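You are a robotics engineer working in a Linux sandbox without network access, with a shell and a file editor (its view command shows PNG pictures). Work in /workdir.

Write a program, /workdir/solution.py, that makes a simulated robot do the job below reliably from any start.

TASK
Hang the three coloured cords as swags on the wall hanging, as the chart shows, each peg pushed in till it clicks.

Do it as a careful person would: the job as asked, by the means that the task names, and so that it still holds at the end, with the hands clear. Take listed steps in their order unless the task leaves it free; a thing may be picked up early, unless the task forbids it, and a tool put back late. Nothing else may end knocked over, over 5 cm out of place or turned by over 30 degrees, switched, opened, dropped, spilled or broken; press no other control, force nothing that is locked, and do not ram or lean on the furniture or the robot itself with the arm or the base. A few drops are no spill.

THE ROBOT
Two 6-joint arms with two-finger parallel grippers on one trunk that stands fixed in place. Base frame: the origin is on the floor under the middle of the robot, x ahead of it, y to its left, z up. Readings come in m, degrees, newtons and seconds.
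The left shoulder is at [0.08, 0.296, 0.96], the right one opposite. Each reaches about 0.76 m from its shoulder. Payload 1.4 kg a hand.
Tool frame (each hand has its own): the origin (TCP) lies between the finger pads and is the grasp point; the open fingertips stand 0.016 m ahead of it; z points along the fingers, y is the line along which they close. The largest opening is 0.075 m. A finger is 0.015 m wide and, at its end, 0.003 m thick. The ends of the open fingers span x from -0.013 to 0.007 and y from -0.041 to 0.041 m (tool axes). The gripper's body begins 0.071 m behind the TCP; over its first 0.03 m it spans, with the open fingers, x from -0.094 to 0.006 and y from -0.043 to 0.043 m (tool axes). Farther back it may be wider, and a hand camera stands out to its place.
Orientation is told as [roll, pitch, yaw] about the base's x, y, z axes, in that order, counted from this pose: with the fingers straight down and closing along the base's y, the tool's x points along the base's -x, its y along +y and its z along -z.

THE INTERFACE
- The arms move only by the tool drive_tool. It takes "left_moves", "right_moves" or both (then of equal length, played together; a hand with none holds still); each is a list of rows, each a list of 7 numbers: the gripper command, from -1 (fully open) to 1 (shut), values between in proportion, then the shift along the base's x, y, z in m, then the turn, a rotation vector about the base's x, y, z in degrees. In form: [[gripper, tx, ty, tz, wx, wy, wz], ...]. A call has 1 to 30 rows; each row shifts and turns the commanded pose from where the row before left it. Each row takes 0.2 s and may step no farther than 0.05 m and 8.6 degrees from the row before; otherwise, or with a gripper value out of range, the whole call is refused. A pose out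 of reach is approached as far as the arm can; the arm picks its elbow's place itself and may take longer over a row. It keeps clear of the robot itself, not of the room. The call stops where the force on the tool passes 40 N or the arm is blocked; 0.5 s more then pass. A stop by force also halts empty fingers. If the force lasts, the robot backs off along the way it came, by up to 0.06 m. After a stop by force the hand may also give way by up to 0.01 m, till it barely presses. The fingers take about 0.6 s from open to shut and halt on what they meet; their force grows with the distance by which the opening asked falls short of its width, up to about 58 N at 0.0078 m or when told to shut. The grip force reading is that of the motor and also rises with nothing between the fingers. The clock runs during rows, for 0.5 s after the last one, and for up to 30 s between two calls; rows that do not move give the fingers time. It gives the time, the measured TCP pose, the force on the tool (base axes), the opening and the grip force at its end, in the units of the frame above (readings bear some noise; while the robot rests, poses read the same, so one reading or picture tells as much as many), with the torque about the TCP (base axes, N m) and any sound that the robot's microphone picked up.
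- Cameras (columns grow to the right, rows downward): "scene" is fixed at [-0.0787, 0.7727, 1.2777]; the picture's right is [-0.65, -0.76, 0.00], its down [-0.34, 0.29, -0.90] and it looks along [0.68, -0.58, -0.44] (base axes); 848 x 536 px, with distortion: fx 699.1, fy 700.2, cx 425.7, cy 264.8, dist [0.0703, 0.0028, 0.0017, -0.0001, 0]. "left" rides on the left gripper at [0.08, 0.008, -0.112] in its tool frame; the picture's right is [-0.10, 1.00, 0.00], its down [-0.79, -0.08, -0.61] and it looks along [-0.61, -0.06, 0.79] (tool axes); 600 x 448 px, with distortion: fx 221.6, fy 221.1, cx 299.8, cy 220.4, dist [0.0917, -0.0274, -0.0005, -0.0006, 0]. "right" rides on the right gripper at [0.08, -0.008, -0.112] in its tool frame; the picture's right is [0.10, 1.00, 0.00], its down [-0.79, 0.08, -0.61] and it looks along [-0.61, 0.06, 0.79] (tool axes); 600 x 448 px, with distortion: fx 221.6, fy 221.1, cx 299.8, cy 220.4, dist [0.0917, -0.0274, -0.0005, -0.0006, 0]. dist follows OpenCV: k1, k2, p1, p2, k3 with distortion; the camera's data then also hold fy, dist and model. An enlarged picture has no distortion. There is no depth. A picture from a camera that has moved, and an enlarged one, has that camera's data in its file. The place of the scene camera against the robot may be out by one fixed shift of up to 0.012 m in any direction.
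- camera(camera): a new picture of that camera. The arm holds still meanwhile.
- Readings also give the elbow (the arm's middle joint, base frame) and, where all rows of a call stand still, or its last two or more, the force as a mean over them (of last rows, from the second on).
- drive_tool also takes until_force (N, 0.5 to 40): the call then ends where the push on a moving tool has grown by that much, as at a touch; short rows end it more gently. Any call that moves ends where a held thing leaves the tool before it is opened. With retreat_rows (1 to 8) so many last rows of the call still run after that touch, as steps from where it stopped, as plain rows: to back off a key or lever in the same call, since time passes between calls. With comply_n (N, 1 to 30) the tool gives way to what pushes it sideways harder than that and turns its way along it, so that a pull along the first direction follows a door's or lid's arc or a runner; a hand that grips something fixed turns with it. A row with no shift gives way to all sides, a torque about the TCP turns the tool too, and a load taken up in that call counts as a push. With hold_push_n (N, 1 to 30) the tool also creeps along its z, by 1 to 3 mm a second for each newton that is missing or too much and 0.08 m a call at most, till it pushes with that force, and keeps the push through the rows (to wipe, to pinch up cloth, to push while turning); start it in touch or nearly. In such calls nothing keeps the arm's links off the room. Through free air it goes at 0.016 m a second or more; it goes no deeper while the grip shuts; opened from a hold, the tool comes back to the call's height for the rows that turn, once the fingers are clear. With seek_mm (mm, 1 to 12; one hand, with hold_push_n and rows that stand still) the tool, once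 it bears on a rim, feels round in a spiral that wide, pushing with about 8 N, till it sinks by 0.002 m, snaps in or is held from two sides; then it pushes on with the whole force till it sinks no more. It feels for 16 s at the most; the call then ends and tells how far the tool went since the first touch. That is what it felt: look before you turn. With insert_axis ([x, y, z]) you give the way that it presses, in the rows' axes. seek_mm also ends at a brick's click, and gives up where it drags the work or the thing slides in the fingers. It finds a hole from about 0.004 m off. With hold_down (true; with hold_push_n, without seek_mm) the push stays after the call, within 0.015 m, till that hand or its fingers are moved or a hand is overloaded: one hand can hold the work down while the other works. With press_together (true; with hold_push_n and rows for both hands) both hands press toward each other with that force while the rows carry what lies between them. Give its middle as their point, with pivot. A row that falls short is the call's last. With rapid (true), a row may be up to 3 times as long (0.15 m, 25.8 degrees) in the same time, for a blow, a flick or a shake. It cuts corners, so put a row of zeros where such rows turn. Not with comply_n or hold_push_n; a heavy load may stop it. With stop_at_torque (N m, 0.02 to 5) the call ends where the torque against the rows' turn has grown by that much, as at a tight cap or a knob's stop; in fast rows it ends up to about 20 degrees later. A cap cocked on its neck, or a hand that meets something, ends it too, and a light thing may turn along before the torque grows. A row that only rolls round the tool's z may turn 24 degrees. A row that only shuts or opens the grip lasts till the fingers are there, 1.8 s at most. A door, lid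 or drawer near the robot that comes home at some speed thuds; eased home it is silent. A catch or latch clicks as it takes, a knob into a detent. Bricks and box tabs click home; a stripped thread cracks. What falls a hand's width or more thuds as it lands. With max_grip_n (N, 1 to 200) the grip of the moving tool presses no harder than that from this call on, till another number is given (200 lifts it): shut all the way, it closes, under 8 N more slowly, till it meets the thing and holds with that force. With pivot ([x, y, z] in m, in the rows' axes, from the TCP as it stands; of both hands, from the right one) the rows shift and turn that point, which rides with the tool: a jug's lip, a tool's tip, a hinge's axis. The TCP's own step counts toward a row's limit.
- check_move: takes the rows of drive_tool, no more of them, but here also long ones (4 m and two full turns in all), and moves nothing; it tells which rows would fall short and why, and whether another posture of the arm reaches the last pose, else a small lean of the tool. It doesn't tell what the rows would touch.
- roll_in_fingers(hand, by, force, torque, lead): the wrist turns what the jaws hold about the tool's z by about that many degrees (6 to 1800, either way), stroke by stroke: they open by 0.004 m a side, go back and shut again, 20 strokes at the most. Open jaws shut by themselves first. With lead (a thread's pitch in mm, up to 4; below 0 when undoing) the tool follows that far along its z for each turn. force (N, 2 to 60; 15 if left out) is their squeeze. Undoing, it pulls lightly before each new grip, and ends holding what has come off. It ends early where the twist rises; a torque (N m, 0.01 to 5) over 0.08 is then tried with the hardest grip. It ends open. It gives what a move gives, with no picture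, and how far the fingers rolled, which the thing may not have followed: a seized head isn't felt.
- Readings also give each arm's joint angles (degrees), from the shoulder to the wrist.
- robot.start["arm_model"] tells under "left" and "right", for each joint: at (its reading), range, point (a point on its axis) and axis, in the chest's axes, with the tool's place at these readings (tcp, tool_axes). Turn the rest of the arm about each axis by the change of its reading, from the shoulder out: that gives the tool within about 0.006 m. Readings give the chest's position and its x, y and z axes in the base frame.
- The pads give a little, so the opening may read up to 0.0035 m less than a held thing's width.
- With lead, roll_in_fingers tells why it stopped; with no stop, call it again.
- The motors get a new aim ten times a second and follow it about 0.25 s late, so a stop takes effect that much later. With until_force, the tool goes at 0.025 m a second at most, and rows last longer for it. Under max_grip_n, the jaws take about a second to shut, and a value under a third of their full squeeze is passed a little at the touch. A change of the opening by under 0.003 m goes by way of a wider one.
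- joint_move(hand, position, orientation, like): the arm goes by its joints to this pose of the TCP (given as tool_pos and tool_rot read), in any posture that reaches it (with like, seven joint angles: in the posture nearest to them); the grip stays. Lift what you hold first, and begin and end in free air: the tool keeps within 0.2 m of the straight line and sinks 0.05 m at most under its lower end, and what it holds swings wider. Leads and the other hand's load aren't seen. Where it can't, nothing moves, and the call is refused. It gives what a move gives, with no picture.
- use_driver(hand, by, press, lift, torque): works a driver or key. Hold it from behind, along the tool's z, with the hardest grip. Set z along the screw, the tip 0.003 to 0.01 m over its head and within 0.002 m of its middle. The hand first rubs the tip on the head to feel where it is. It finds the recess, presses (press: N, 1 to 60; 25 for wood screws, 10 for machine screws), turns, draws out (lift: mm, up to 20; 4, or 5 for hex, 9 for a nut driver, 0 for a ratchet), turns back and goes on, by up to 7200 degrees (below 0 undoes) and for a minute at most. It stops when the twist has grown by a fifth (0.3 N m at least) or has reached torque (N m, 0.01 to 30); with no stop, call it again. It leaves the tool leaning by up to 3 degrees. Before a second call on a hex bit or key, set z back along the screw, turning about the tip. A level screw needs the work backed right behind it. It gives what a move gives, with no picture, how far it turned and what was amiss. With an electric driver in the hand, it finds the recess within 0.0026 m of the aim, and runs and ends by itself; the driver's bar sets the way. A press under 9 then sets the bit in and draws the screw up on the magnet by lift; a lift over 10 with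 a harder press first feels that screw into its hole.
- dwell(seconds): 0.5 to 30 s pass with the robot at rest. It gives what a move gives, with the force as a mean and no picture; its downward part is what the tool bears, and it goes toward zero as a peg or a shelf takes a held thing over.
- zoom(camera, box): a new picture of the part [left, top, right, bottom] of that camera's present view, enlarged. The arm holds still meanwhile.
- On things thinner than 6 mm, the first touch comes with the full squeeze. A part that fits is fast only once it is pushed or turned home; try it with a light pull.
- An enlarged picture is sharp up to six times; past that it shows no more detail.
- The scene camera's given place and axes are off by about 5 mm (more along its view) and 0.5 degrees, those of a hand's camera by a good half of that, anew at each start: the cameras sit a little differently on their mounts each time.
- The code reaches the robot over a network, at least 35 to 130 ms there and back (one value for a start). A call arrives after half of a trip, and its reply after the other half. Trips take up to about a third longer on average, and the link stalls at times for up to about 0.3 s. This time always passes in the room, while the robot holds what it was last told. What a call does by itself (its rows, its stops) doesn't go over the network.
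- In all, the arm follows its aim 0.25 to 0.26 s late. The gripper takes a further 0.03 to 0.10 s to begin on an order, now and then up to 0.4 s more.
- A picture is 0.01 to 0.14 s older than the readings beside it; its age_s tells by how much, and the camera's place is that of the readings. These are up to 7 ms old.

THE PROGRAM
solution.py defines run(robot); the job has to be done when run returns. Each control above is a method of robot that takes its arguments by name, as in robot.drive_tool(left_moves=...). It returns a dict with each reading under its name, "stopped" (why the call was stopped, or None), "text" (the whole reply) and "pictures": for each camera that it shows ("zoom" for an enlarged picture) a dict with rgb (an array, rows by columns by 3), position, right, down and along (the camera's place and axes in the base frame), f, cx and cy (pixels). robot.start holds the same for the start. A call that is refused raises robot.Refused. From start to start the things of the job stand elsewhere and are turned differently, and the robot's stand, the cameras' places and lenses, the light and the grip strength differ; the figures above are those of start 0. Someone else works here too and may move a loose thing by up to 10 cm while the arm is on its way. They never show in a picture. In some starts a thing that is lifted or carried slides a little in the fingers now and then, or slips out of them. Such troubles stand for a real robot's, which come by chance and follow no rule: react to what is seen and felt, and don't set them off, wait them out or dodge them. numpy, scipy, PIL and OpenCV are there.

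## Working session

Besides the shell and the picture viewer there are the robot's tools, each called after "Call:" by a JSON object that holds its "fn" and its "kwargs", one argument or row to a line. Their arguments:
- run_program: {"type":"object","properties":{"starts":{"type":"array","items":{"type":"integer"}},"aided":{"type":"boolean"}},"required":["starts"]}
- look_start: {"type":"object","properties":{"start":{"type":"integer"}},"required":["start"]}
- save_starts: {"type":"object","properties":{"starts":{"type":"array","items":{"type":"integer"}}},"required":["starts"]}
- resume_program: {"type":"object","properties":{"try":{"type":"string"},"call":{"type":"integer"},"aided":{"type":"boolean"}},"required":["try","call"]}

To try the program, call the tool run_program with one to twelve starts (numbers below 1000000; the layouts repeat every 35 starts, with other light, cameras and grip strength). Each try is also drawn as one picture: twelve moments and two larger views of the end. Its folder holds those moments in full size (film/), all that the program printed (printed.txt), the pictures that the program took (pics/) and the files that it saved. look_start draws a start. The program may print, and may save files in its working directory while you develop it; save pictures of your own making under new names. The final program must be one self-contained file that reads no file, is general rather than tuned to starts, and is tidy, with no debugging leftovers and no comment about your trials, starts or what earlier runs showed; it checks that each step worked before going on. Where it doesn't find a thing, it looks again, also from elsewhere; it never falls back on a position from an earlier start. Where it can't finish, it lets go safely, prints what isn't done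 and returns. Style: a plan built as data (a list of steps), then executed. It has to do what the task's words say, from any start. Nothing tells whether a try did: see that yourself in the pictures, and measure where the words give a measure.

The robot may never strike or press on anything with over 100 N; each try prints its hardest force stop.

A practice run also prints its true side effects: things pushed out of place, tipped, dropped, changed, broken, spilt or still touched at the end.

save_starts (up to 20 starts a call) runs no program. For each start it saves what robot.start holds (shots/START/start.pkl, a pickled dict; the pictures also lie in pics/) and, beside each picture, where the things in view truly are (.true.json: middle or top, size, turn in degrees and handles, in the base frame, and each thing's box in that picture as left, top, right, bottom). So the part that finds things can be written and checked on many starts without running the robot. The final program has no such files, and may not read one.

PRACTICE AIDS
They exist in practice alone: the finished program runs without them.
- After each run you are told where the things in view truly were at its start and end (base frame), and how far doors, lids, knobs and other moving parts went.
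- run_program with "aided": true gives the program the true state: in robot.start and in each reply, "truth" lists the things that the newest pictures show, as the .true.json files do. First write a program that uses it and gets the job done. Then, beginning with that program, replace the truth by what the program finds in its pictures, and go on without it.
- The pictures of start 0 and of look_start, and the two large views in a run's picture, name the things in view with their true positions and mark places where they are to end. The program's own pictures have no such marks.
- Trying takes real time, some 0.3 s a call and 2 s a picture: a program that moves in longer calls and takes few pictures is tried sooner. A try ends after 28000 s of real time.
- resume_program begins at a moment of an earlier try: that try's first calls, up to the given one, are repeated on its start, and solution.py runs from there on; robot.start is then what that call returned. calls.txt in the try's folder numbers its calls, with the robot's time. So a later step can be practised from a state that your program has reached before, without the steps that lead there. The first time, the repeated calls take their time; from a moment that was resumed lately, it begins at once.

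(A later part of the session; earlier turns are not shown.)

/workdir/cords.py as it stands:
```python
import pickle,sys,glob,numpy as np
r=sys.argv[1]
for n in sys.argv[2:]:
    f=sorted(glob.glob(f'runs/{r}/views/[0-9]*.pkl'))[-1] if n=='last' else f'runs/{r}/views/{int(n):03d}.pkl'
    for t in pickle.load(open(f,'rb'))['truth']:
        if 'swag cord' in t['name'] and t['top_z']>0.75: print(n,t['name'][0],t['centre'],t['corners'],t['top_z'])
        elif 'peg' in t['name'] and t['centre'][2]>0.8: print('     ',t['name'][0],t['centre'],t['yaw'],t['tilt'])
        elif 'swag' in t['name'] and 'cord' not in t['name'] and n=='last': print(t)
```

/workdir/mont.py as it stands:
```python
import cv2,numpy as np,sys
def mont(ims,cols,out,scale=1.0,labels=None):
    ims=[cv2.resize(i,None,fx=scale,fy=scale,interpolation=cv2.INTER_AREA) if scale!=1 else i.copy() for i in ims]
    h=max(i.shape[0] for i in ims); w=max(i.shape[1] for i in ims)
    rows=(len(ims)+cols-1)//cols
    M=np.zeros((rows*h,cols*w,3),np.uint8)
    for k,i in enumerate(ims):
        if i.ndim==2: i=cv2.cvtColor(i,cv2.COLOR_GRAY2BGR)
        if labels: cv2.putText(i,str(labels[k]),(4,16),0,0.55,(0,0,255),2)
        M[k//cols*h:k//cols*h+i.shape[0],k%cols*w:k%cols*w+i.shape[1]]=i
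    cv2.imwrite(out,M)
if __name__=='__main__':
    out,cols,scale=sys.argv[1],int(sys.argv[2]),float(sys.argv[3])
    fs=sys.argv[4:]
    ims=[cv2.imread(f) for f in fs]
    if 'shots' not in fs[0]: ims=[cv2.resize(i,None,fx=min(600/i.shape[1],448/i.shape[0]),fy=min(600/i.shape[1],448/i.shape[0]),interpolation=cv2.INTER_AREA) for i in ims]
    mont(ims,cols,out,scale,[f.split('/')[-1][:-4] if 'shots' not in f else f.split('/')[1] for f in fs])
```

Call:
{"fn": "run_program", "kwargs": {
  "starts": [9,20,5],
  "aided": true
}}

```text
start 9: the program ran to its end; ended at 338 s after 234 calls; force stops 1, the hardest at 40 N; side effects: none; picture: runs/013_start9/film.png
truly, at the start (base frame, m): orange swag cord middle [0.546, 0.223, 0.725]; orange cord peg middle [0.627, 0.238, 0.73], turned -110.0 degrees; orange cord peg middle [0.597, 0.159, 0.73], turned -110.0 degrees; green swag cord middle [0.551, -0.282, 0.725]; green cord peg middle [0.625, -0.246, 0.73], turned -96.0 degrees; green cord peg middle [0.616, -0.329, 0.73], turned -96.0 degrees; yellow swag cord middle [0.336, -0.426, 0.724]; yellow cord peg middle [0.37, -0.32, 0.73], turned -55.0 degrees; yellow cord peg middle [0.448, -0.432, 0.73], turned -55.0 degrees
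truly, at the end (base frame, m): orange swag cord middle [0.395, 0.049, 0.81]; orange cord peg middle [0.457, 0.114, 0.825], turned -90.0 degrees; orange cord peg middle [0.457, -0.018, 0.825], turned -90.0 degrees; green swag cord middle [0.395, -0.13, 0.809]; green cord peg middle [0.455, -0.062, 0.825], turned -90.0 degrees; green cord peg middle [0.457, -0.194, 0.825], turned -90.0 degrees; yellow swag cord middle [0.386, -0.041, 0.808]; yellow cord peg middle [0.457, 0.07, 0.825], turned -89.0 degrees; yellow cord peg middle [0.457, -0.15, 0.825], turned -90.0 degrees; brown kit mailer left inner wall middle [0.455, -0.643, 0.721], turned to 0.0 degrees (shut 90.0, open 0.0); brown kit mailer left front ear middle [0.373, -0.716, 0.721], turned to -0.0 degrees (shut 90.0, open 0.0); brown kit mailer left wall top middle [0.455, -0.675, 0.721], turned to 0.0 degrees (shut 90.0, open 0.0); bead tin middle [0.535, -0.56, 0.73], turned -90.0 degrees; brown kit mailer left outer wall middle [0.455, -0.707, 0.721], turned to -0.0 degrees (shut 90.0, open 0.0)
truly, parts that move: brown kit mailer left inner wall turns from 90 (shut) to 0 (open) degrees: 0 at the start, 0 to 0 on the way, 0 at the end; brown kit mailer left wall top turns from 90 (shut) to 0 (open) degrees: 0 at the start, 0 to 0 on the way, 0 at the end; brown kit mailer left outer wall turns from 90 (shut) to 0 (open) degrees: -0 at the start, -0 to -0 on the way, -0 at the end; brown kit mailer left front ear turns from 90 (shut) to 0 (open) degrees: -0 at the start, -0 to -0 on the way, -0 at the end; brown kit mailer left back ear turns from 90 (shut) to 0 (open) degrees: 0 at the start, 0 to 0 on the way, 0 at the end; brown kit mailer left lid wing turns from 90 (shut) to 0 (open) degrees: 0 at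 the start, 0 to 0 on the way, 0 at the end

start 20: the program ran to its end; ended at 328 s after 240 calls; force stops 0; side effects: none; picture: runs/013_start20/film.png
truly, at the start (base frame, m): orange swag cord middle [0.521, 0.467, 0.725]; orange cord peg middle [0.583, 0.521, 0.73], turned -80.0 degrees; orange cord peg middle [0.597, 0.438, 0.73], turned -80.0 degrees; green swag cord middle [0.572, -0.197, 0.725]; green cord peg middle [0.614, -0.127, 0.73], turned -62.0 degrees; green cord peg middle [0.654, -0.201, 0.73], turned -62.0 degrees; yellow swag cord middle [0.421, -0.209, 0.724]; yellow cord peg middle [0.513, -0.146, 0.73], turned -93.0 degrees; yellow cord peg middle [0.505, -0.282, 0.73], turned -93.0 degrees; brown kit mailer left front ear middle [0.423, -0.516, 0.721], turned to -0.0 degrees (shut 90.0, open 0.0); brown kit mailer left inner wall middle [0.505, -0.443, 0.721], turned to 0.0 degrees (shut 90.0, open 0.0); brown kit mailer left wall top middle [0.505, -0.475, 0.721], turned to 0.0 degrees (shut 90.0, open 0.0); brown kit mailer left outer wall middle [0.505, -0.507, 0.721], turned to -0.0 degrees (shut 90.0, open 0.0); brown kit mailer front wall middle [0.422, -0.63, 0.721], turned to 0.0 degrees (shut 90.0, open 0.0); bead tin middle [0.585, -0.36, 0.73], turned -90.0 degrees; brown kit mailer middle [0.505, -0.63, 0.721], turned -90.0 degrees
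truly, at the end (base frame, m): orange swag cord middle [0.445, 0.248, 0.81]; orange cord peg middle [0.507, 0.314, 0.825], turned -90.0 degrees; orange cord peg middle [0.507, 0.182, 0.825], turned -90.0 degrees; green swag cord middle [0.445, 0.072, 0.811]; green cord peg middle [0.507, 0.138, 0.825], turned -90.0 degrees; green cord peg middle [0.507, 0.006, 0.825], turned -90.0 degrees; yellow swag cord middle [0.435, 0.16, 0.811]; yellow cord peg middle [0.507, 0.27, 0.825], turned -90.0 degrees; yellow cord peg middle [0.507, 0.05, 0.825], turned -90.0 degrees; brown kit mailer left front ear middle [0.423, -0.516, 0.721], turned to -0.0 degrees (shut 90.0, open 0.0); brown kit mailer front wall middle [0.422, -0.63, 0.721], turned to 0.0 degrees (shut 90.0, open 0.0); brown kit mailer left wall top middle [0.505, -0.475, 0.721], turned to 0.0 degrees (shut 90.0, open 0.0); brown kit mailer left inner wall middle [0.505, -0.443, 0.721], turned to 0.0 degrees (shut 90.0, open 0.0); brown kit mailer left outer wall middle [0.505, -0.507, 0.721], turned to -0.0 degrees (shut 90.0, open 0.0); brown kit mailer middle [0.505, -0.63, 0.721], turned -90.0 degrees; brown kit mailer left back ear middle [0.587, -0.516, 0.721], turned to 0.0 degrees (shut 90.0, open 0.0)
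truly, parts that move: brown kit mailer left front ear turns from 90 (shut) to 0 (open) degrees: -0 at the start, -0 to -0 on the way, -0 at the end; brown kit mailer left inner wall turns from 90 (shut) to 0 (open) degrees: 0 at the start, 0 to 0 on the way, 0 at the end; brown kit mailer left wall top turns from 90 (shut) to 0 (open) degrees: 0 at the start, 0 to 0 on the way, 0 at the end; brown kit mailer left outer wall turns from 90 (shut) to 0 (open) degrees: -0 at the start, -0 to -0 on the way, -0 at the end; brown kit mailer front wall turns from 90 (shut) to 0 (open) degrees: 0 at the start, 0 to 0 on the way, 0 at the end; brown kit mailer right front ear turns from 90 (shut) to 0 (open) degrees: -0 at the start, -0 to -0 on the way, -0 at the end; brown kit mailer left back ear turns from 90 (shut) to 0 (open) degrees: 0 at the start, 0 to 0 on the way, 0 at the end; brown kit mailer left lid wing turns from 90 (shut) to 0 (open) degrees: 0 at the start, 0 to 0 on the way, 0 at the end

start 5: the program ran to its end; ended at 339 s after 254 calls; force stops 0; side effects: swag green b is still touched; picture: runs/013_start5/film.png
truly, at the start (base frame, m): orange swag cord middle [0.362, 0.387, 0.725]; orange cord peg middle [0.444, 0.381, 0.73], turned -125.0 degrees; orange cord peg middle [0.395, 0.312, 0.73], turned -125.0 degrees; green swag cord middle [0.57, -0.127, 0.735]; green cord peg middle [0.629, -0.118, 0.73], turned -128.0 degrees; green cord peg middle [0.577, -0.184, 0.73], turned -128.0 degrees; yellow swag cord middle [0.418, -0.323, 0.724]; yellow cord peg middle [0.471, -0.225, 0.73], turned -66.0 degrees; yellow cord peg middle [0.526, -0.349, 0.73], turned -66.0 degrees; brown kit mailer left front ear middle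 [0.373, -0.616, 0.721], turned to -0.0 degrees (shut 90.0, open 0.0); brown kit mailer left inner wall middle [0.455, -0.543, 0.721], turned to 0.0 degrees (shut 90.0, open 0.0); brown kit mailer left wall top middle [0.455, -0.575, 0.721], turned to 0.0 degrees (shut 90.0, open 0.0); brown kit mailer left outer wall middle [0.455, -0.607, 0.721], turned to -0.0 degrees (shut 90.0, open 0.0); bead tin middle [0.535, -0.46, 0.73], turned -90.0 degrees; brown kit mailer front wall middle [0.372, -0.73, 0.721], turned to 0.0 degrees (shut 90.0, open 0.0); brown kit mailer left back ear middle [0.537, -0.616, 0.721], turned to 0.0 degrees (shut 90.0, open 0.0)
truly, at the end (base frame, m): orange swag cord middle [0.393, 0.148, 0.814]; orange cord peg middle [0.455, 0.214, 0.825], turned -90.0 degrees; orange cord peg middle [0.457, 0.082, 0.825], turned -89.0 degrees; green swag cord middle [0.269, -0.439, 0.985]; green cord peg middle [0.266, -0.44, 0.878], turned -121.0 degrees; green cord peg middle [0.281, -0.484, 1.044], turned -130.0 degrees; yellow swag cord middle [0.418, -0.323, 0.724]; yellow cord peg middle [0.471, -0.225, 0.73], turned -66.0 degrees; yellow cord peg middle [0.526, -0.349, 0.73], turned -66.0 degrees; brown kit mailer left front ear middle [0.373, -0.616, 0.721], turned to -0.0 degrees (shut 90.0, open 0.0); brown kit mailer left inner wall middle [0.455, -0.543, 0.721], turned to 0.0 degrees (shut 90.0, open 0.0); brown kit mailer left wall top middle [0.455, -0.575, 0.721], turned to 0.0 degrees (shut 90.0, open 0.0); brown kit mailer left outer wall middle [0.455, -0.607, 0.721], turned to -0.0 degrees (shut 90.0, open 0.0); bead tin middle [0.535, -0.46, 0.73], turned -90.0 degrees; swag chart middle [0.742, 0.096, 0.822], turned -82.0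 degrees; brown kit mailer front wall middle [0.372, -0.73, 0.721], turned to 0.0 degrees (shut 90.0, open 0.0)
truly, parts that move: brown kit mailer left front ear turns from 90 (shut) to 0 (open) degrees: -0 at the start, -0 to -0 on the way, -0 at the end; brown kit mailer left inner wall turns from 90 (shut) to 0 (open) degrees: 0 at the start, 0 to 0 on the way, 0 at the end; brown kit mailer left wall top turns from 90 (shut) to 0 (open) degrees: 0 at the start, 0 to 0 on the way, 0 at the end; brown kit mailer left outer wall turns from 90 (shut) to 0 (open) degrees: -0 at the start, -0 to -0 on the way, -0 at the end; brown kit mailer front wall turns from 90 (shut) to 0 (open) degrees: 0 at the start, 0 to 0 on the way, 0 at the end; brown kit mailer left back ear turns from 90 (shut) to 0 (open) degrees: 0 at the start, 0 to 0 on the way, 0 at the end
```

```bash
cd /workdir && cat > brief.sh <<'E'
#!/bin/bash
# brief.sh run [pattern]
sed -n '/=====/,$p' runs/$1/log.txt | grep -E "${2:-way|shift|feed|push|!!|Setback|pinch}" | grep -v "heard: snap'\]" | sed 's/, / /g; s/^ *//' | cut -c1-${3:-170}
E
chmod +x brief.sh; for s in 9 20 5; do echo "## $s"; ./brief.sh 013_start$s; done; python3 cords.py 013_start9 last | grep last;  python3 cords.py 013_start20 last | grep last
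python3 - <<'E'
import cv2
for s in (9,20):
    im=cv2.imread(f'/workdir/runs/013_start{s}/film.png'); cv2.imwrite(f'/workdir/v/b{s}.png',cv2.resize(im[680:904,180:480],(600,448)))
E
f(){ grep -A3 "===== yellow" runs/$1/log.txt | grep likely | tail -1 | awk -v r=$1 '{printf "runs/%s/views/%03d.png",r,$1}'; }
python3 mont.py v/a.png 3 0.75 $(f 013_start9) $(ls runs/013_start9/views/*.png | tail -1) v/b9.png $(f 013_start20) $(ls runs/013_start20/views/*.png | tail -1) v/b20.png
```

```text
## 9
25 39s way 0.06 left 1 [160.9 280.6 -100.1] -20 40
46 75s feed [-11.3 0.7 -2.1] [-6.4 -0.9 2.7] [-4.2 0.3 -0.9] [0.3 -0.2 0.3] [1.5 0.6 -0.8] [2.8 0.7 -0.4]
52 84s push 7 [11.7 2.4 0.9] 9 [14.7 3.0 1.3] 11 [17.5 3.4 1.4] relaxed [14.2 -0.3 -0.7]
57 89s way 0.07 left 4 [-68.5 56.1 -92.4] -43 40
76 114s feed [-11.2 2.9 -2.4] [-8.0 1.5 -0.5] [-3.7 -0.6 1.0] [0.9 -4.3 2.7] [2.0 1.6 -1.2] [4.3 0.6 -0.4]
82 123s push 7 [13.4 2.2 2.2] 9 [16.4 2.8 2.9] 11 [20.7 3.0 3.3] relaxed [16.4 0.1 -1.2]
91 134s way 0.03 right 8 [148.8 -288.8 -99.4] -6 40
113 171s feed [-10.8 0.2 -0.2] [-7.7 0.3 -0.2] [-2.4 0.0 1.0] [-1.1 -0.2 -0.2] [1.3 -0.5 -0.4] [2.5 -0.2 0.7]
119 180s push 7 [11.4 -0.5 1.9] 9 [14.2 -0.4 2.1] 11 [17.7 -0.8 2.3] relaxed [14.7 0.2 0.6]
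124 185s way 0.17 right 5 [-61.2 -65.5 -95.6] 36 40
143 210s feed [-11.8 -2.1 -2.4] [-8.1 -0.2 -0.4] [-4.0 1.5 1.3] [1.1 2.4 2.2] [2.3 -2.1 -1.3] [6.3 1.1 0.3]
151 221s push 11 [19.3 0.0 1.4] 13 [25.1 -0.4 1.6] 15 [29.2 -0.6 1.7] relaxed [21.3 1.9 -2.1]
159 229s way 0.39 right 7 [-22.8 -392.8 -96.0] 35 40
180 267s feed [-12.6 0.2 -4.3] [-8.0 0.3 1.5] [-3.0 0.4 3.7] [-1.1 -1.0 -1.6] [2.8 0.2 0.7] [5.0 0.0 0.4]
187 277s push 9 [13.0 -0.5 1.9] 11 [14.6 -0.7 2.1] 13 [18.5 -1.0 2.5] relaxed [15.5 0.7 0.9]
192 282s way 0.41 right 2 [-73.6 0.5 -94.1] 17 40
!! 197 drive_tool ['stopped in row 2 (right hand): the force on the tool passed its limit at 40 N (the readings are from after the stop); the commanded pose is now the me
222 317s feed [-12.9 -7.3 -3.3] [-8.5 -0.2 -0.6] [-5.0 1.7 1.1] [0.8 4.3 4.2] [1.5 -2.7 -1.3] [2.2 -1.8 -2.8]
229 327s push 9 [16.3 -1.3 2.4] 11 [19.6 -1.8 2.7] 13 [22.5 -2.1 3.0] relaxed [16.6 0.8 -0.7]
## 20
25 36s way 0.05 left 1 [63.9 359.8 -92.1] 7 40
47 72s feed [-11.9 -0.4 -2.5] [-7.0 0.1 2.0] [-2.7 0.2 1.3] [-1.8 -0.3 -0.8] [2.5 0.4 -0.3] [3.0 0.6 -0.1]
53 80s push 7 [11.6 0.4 1.7] 9 [14.4 0.4 1.8] 11 [19.6 1.1 2.2] relaxed [16.8 0.6 0.4]
58 85s way 0.12 left 4 [-77.2 67.0 -92.2] -49 40
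76 110s feed [-11.9 1.6 -2.2] [-7.3 -0.2 0.3] [-1.9 -2.5 3.2] [-1.4 0.6 -2.2] [3.7 0.2 0.6] [4.8 0.0 0.2]
82 118s push 7 [13.4 1.3 1.9] 9 [14.8 1.4 2.2] 11 [19.4 1.4 2.7] relaxed [16.9 0.1 0.9]
91 129s way 0.09 right 8 [142.5 -361.7 -101.7] 26 40
122 171s feed [-10.9 -0.5 -4.0] [-6.9 1.0 1.3] [-2.6 -0.0 4.0] [-0.4 -1.0 -1.5] [3.4 0.3 0.0] [4.4 -0.3 -0.9]
127 178s push 5 [11.3 -1.4 0.5] 7 [14.5 -2.2 0.7] 9 [19.9 -2.4 0.9] relaxed [16.6 1.1 -0.6]
132 184s way 0.16 right 5 [-70.6 -58.0 -96.1] 46 40
156 212s feed [-11.1 -6.6 -4.0] [-7.1 -0.8 -1.0] [-3.0 1.7 1.4] [0.5 4.6 3.3] [1.7 0.3 -0.3] [3.6 -0.1 -0.1]
161 219s push 5 [12.2 -1.2 2.5] 7 [15.4 -1.6 3.2] 9 [20.7 -2.3 3.7] relaxed [16.2 0.4 -0.1]
167 225s way 0.8 left 2 [-0.3 -310.0 -97.5] -6 47
198 274s feed [-12.4 -0.3 -2.1] [-7.7 0.1 2.0] [-3.6 -0.3 1.9] [-1.2 0.2 -1.4] [3.5 0.3 -0.4] [3.8 0.4 -0.3]
205 284s push 9 [14.0 1.3 2.0] 11 [17.6 1.5 2.5] 13 [20.5 1.2 2.7] relaxed [17.5 -0.2 0.6]
210 289s way 0.03 left 7 [-92.6 12.5 -90.7] -20 40
229 313s feed [-12.2 2.4 -1.8] [-8.2 0.3 -0.2] [-3.2 -2.4 2.4] [-0.8 -0.2 -0.3] [4.3 -1.1 0.7] [6.0 -0.6 0.4]
236 323s push 9 [18.1 0.7 2.3] 11 [21.9 0.6 3.0] 13 [24.4 0.8 3.2] relaxed [19.4 -1.0 0.1]
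## 5
31 42s way 0.06 left 1 [-23.2 323.3 -94.6] -36 40
53 78s feed [-12.5 0.3 -4.5] [-8.0 -1.3 1.1] [-3.5 0.9 2.4] [-0.9 0.6 0.1] [4.0 0.3 0.6] [4.7 -0.4 -0.6]
58 85s push 5 [10.4 0.1 1.4] 7 [15.3 0.2 1.5] 9 [19.8 0.4 2.0] relaxed [17.8 -1.2 0.7]
63 90s way 0.12 left 4 [-68.0 60.4 -93.0] -45 40
86 119s feed [-11.8 3.7 -2.3] [-7.1 0.9 -0.1] [-3.1 -2.6 1.4] [0.2 -2.0 0.8] [2.3 1.1 -0.9] [2.9 1.1 -0.8]
92 128s push 7 [14.2 2.0 2.8] 9 [17.3 2.1 2.9] 11 [21.3 2.0 3.3] relaxed [17.0 0.1 0.1]
106 142s way inf left 5 [159.4 -180.4 -102.0] -38 40
106 142s shift right 8 [107.6 -247.3 -100.9] -38 [90.0 -260.0 -100.9] -20 [0.0 0.0 0.0] 20 0
120 163s way inf left 5 [157.3 -180.8 -101.7] -20 40
120 163s shift right 8 [96.6 -259.7 -101.2] -38 [90.0 -260.0 -101.2] -20 [0.0 0.0 0.0] 20 0
135 184s way inf left 5 [146.0 -186.0 -101.2] -24 40
135 184s shift right 8 [92.1 -260.0 -100.9] -35 [90.0 -260.0 -100.9] -20 [0.0 0.0 0.0] 20 0
151 205s way 0.5 right 8 [95.4 -259.0 -101.6] -16 40
177 247s feed [-12.4 -1.5 -3.5] [-8.2 -0.3 1.1] [-3.4 0.5 3.4] [-2.0 -0.8 -1.0] [-1.8 -0.6 -1.1] [-1.2 -0.8 -0.7]
180 251s push 3 [1.8 -0.8 0.9] 5 [4.4 -1.2 1.1] relaxed [3.2 -0.3 0.2]
191 263s feed [-11.0 -0.3 -2.5] [-6.9 0.4 1.7] [-3.2 -1.6 2.0] [-2.1 -1.1 -0.2] [-1.9 -1.2 -0.5] [-1.5 -1.2 -0.4]
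194 267s push 3 [0.5 -2.2 1.3] 5 [2.8 -2.4 1.4] relaxed [1.3 -1.1 0.9]
205 279s feed [-12.6 -1.9 -2.9] [-7.2 0.7 3.0] [-4.5 0.5 1.1] [-3.8 1.1 -2.1] [-3.4 0.5 -3.1] [-3.0 0.2 -3.0]
208 283s push 3 [-2.8 0.5 -2.5] 5 [-2.4 0.2 -1.8] relaxed [-5.0 0.6 -2.0]
219 295s feed [-11.9 -1.0 -2.4] [-8.1 -0.5 1.4] [-4.3 -0.3 1.5] [-3.0 -0.3 1.1] [-2.6 -0.7 0.5] [-2.4 -0.9 0.3]
222 299s push 3 [-2.0 -1.2 1.4] 5 [1.8 -2.0 2.9] relaxed [0.6 -0.8 2.5]
233 310s feed [-11.6 -1.1 -2.6] [-7.0 0.6 2.4] [-4.0 -0.2 1.7] [-3.7 0.1 -2.9] [-3.7 0.0 -2.2] [-3.6 -0.2 -2.6]
236 315s push 3 [-3.2 0.0 -2.1] 5 [-2.8 0.0 -1.6] relaxed [-4.5 -0.1 -1.6]
247 326s feed [-12.4 -2.7 -2.9] [-7.2 1.9 3.5] [-4.8 -0.4 0.5] [-2.3 0.5 -0.1] [-1.7 0.7 -0.0] [-1.2 0.7 -0.2]
250 330s push 3 [2.1 0.5 1.4] 5 [4.7 0.5 1.6] relaxed [3.2 2.1 1.0]
raise Setback(f"the {cord.colour} peg does not click into hole {number}")
lib.Setback: the green peg does not click into hole 8
last o [0.395, 0.049, 0.81] [[0.434, 0.114, 0.825], [0.387, 0.096, 0.808], [0.388, 0.002, 0.805], [0.434, -0.018, 0.824]] 0.825
last g [0.395, -0.13, 0.809] [[0.432, -0.062, 0.825], [0.389, -0.084, 0.803], [0.386, -0.178, 0.807], [0.434, -0.194, 0.825]] 0.825
last y [0.386, -0.041, 0.808] [[0.434, 0.069, 0.825], [0.387, 0.046, 0.81], [0.387, -0.127, 0.808], [0.434, -0.15, 0.824]] 0.825
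last o [0.445, 0.248, 0.81] [[0.484, 0.314, 0.825], [0.437, 0.295, 0.808], [0.438, 0.201, 0.806], [0.484, 0.182, 0.825]] 0.825
last g [0.445, 0.072, 0.811] [[0.484, 0.138, 0.825], [0.437, 0.119, 0.808], [0.437, 0.025, 0.808], [0.484, 0.006, 0.825]] 0.825
last y [0.435, 0.16, 0.811] [[0.484, 0.27, 0.825], [0.436, 0.247, 0.811], [0.442, 0.068, 0.813], [0.484, 0.05, 0.825]] 0.825
```

View /workdir/v/a.png

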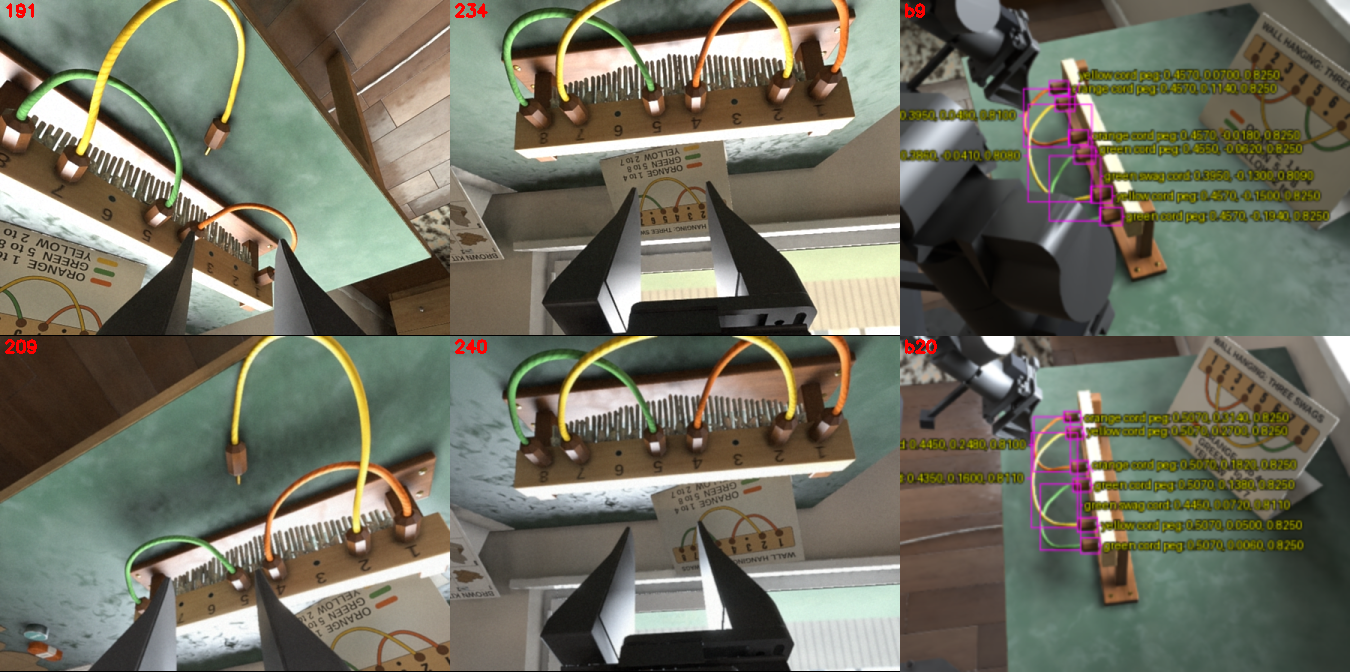

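```bash
cd /workdir && grep -E "^ *(!! )?(19[2-9]|20[0-9]) " runs/013_start9/log.txt | cut -c1-170; sed -n '195,200p' runs/013_start9/calls.txt | cut -c1-200; grep -E "^ *(1[5-9][0-9]) " runs/013_start5/log.txt | grep -E "held|hole" | cut -c1-170; grep calibrated runs/013_start5/log.txt;  grep -E "^ *(13[0-9]) " runs/013_start9/log.txt | grep -E "held|hole" | cut -c1-170; python3 mont.py v/a.png 4 0.55 $(ls runs/013_start9/views/{19[4-9],20[0-4]}.png runs/013_start5/views/17[01].png 2>/dev/null | sed -n '1,2p;$p') $(ls runs/013_start9/views/13[0-9].png | tail -1)
```

```text
192 peg ([389.9, -33.2, 727.0], [17.3, -0.1]) moved [-3.1, -0.9, 0.4] [1.1, 0.0, -6.7] q 0.76 yellow truth y [-5.1, 5.8, -3.0] 16.0 90
   192 282s way 0.41 right 2 [-73.6, 0.5, -94.1] 17 40
194 peg ([393.4, -33.4, 727.4], [17.1, -0.2]) moved [3.3, -1.2, 0.4] [0.4, 0.2, -0.2] q 0.77 yellow truth y [-1.6, 5.6, -2.6] 16.0 90
   !! 197 drive_tool ['stopped in row 2 (right hand): the force on the tool passed its limit at 40 N (the readings are from after the stop); the commanded pose is now the
198 peg ([393.8, -33.7, 728.2], [17.0, 0.0]) moved [0.3, -0.5, 0.8] [0.1, -0.2, -0.1] q 0.64 yellow truth y [-1.2, 5.3, -1.8] 16.0 90
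   198 290s grip miss [-3.2, -3.9, -0.1] [-0.4, 0.5, 0.3]
200 peg ([393.9, -34.3, 727.9], [16.7, 0.0]) moved [-0.1, -0.5, -0.2] [-0.2, 0.0, -0.3] q 0.67 yellow truth y [-1.1, 4.7, -2.1] 16.0 90
   200 292s grip miss [0.5, -0.6, -0.4] [-2.7, -2.3, 2.3]
203 held ([390.2, -38.4, 751.2], [17.0, -1.8]) moved [0.2, -0.1, 0.1] [0.1, 0.7, 0.3] q 0.55 yellow truth y [-0.8, 4.6, -2.8] 18.0 89
207 held ([421.9, 83.3, 811.5], [1.5, -0.2]) moved [-0.0, 0.2, 0.6] [0.1, -0.3, 0.1] q 0.68 yellow truth y [-2.1, 7.3, -0.5] 1.0 90
   208 304s hole [0.0, -0.2, 3.2]
195 288.2 s drive_tool
196 289.2 s drive_tool
197 290.3 s drive_tool
198 290.4 s zoom
199 292.1 s drive_tool
200 292.2 s zoom
160 held ([567.8, -207.9, 748.3], [-17.3, -0.5]) moved [0.2, -0.3, 0.3] [-0.5, -0.1, -1.3] q 0.75 green truth g [5.8, -9.9, -6.7] -17.0 90
166 held ([440.0, -97.0, 813.8], [0.3, 0.8]) moved [-0.8, -0.1, 0.3] [1.0, -0.9, 0.7] q 0.65 green truth g [8.0, -7.0, -6.2] 1.0 91
   167 236s hole None
170 held ([437.9, -98.4, 803.9], [-0.2, -0.4]) moved [0.6, -0.0, 0.0] [-0.1, 0.1, -0.1] q 0.69 green truth g [7.9, -6.4, -6.1] 1.0 90
   171 239s hole [0.0, -3.3, -4.4]
184 held ([438.5, -100.9, 807.2], [-0.3, -0.1]) moved [0.3, -0.4, -0.1] [0.1, 0.0, -0.1] q 0.66 green truth g [6.5, -5.9, -5.8] 0.0 90
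   185 255s hole [-0.0, 1.2, -0.4]
198 held ([438.7, -99.6, 807.4], [-0.3, -0.2]) moved [0.0, -0.2, 0.2] [0.1, -0.0, 0.0] q 0.7 green truth g [6.7, -5.6, -5.6] 0.0 90
   199 271s hole [-0.0, -0.1, 0.2]
calibrated left True [-0.0, 0.1, -0.1, -3.5, 0.6, 0.0] ([481.3, 63.9, 821.6], [0.3, 0.0]) t 15.2 23
calibrated right True [-0.5, 0.6, 0.1, -1.4, 1.9, 1.5] ([477.8, 56.2, 822.9], [-0.4, 0.0]) t 31.6 48
132 held ([403.9, -99.5, 754.5], [36.0, -0.6]) moved [-0.3, 0.1, 0.3] [-0.3, 0.2, 0.1] q 0.6 green truth g [-1.1, 6.5, -3.5] 36.0 90
136 held ([425.1, -47.8, 812.5], [1.2, -0.0]) moved [-0.1, 0.3, 0.3] [0.2, 0.0, 0.2] q 0.71 green truth g [-0.9, 7.2, -2.5] 1.0 90
   137 202s hole [-8.6, -1.5, 1.3]
```

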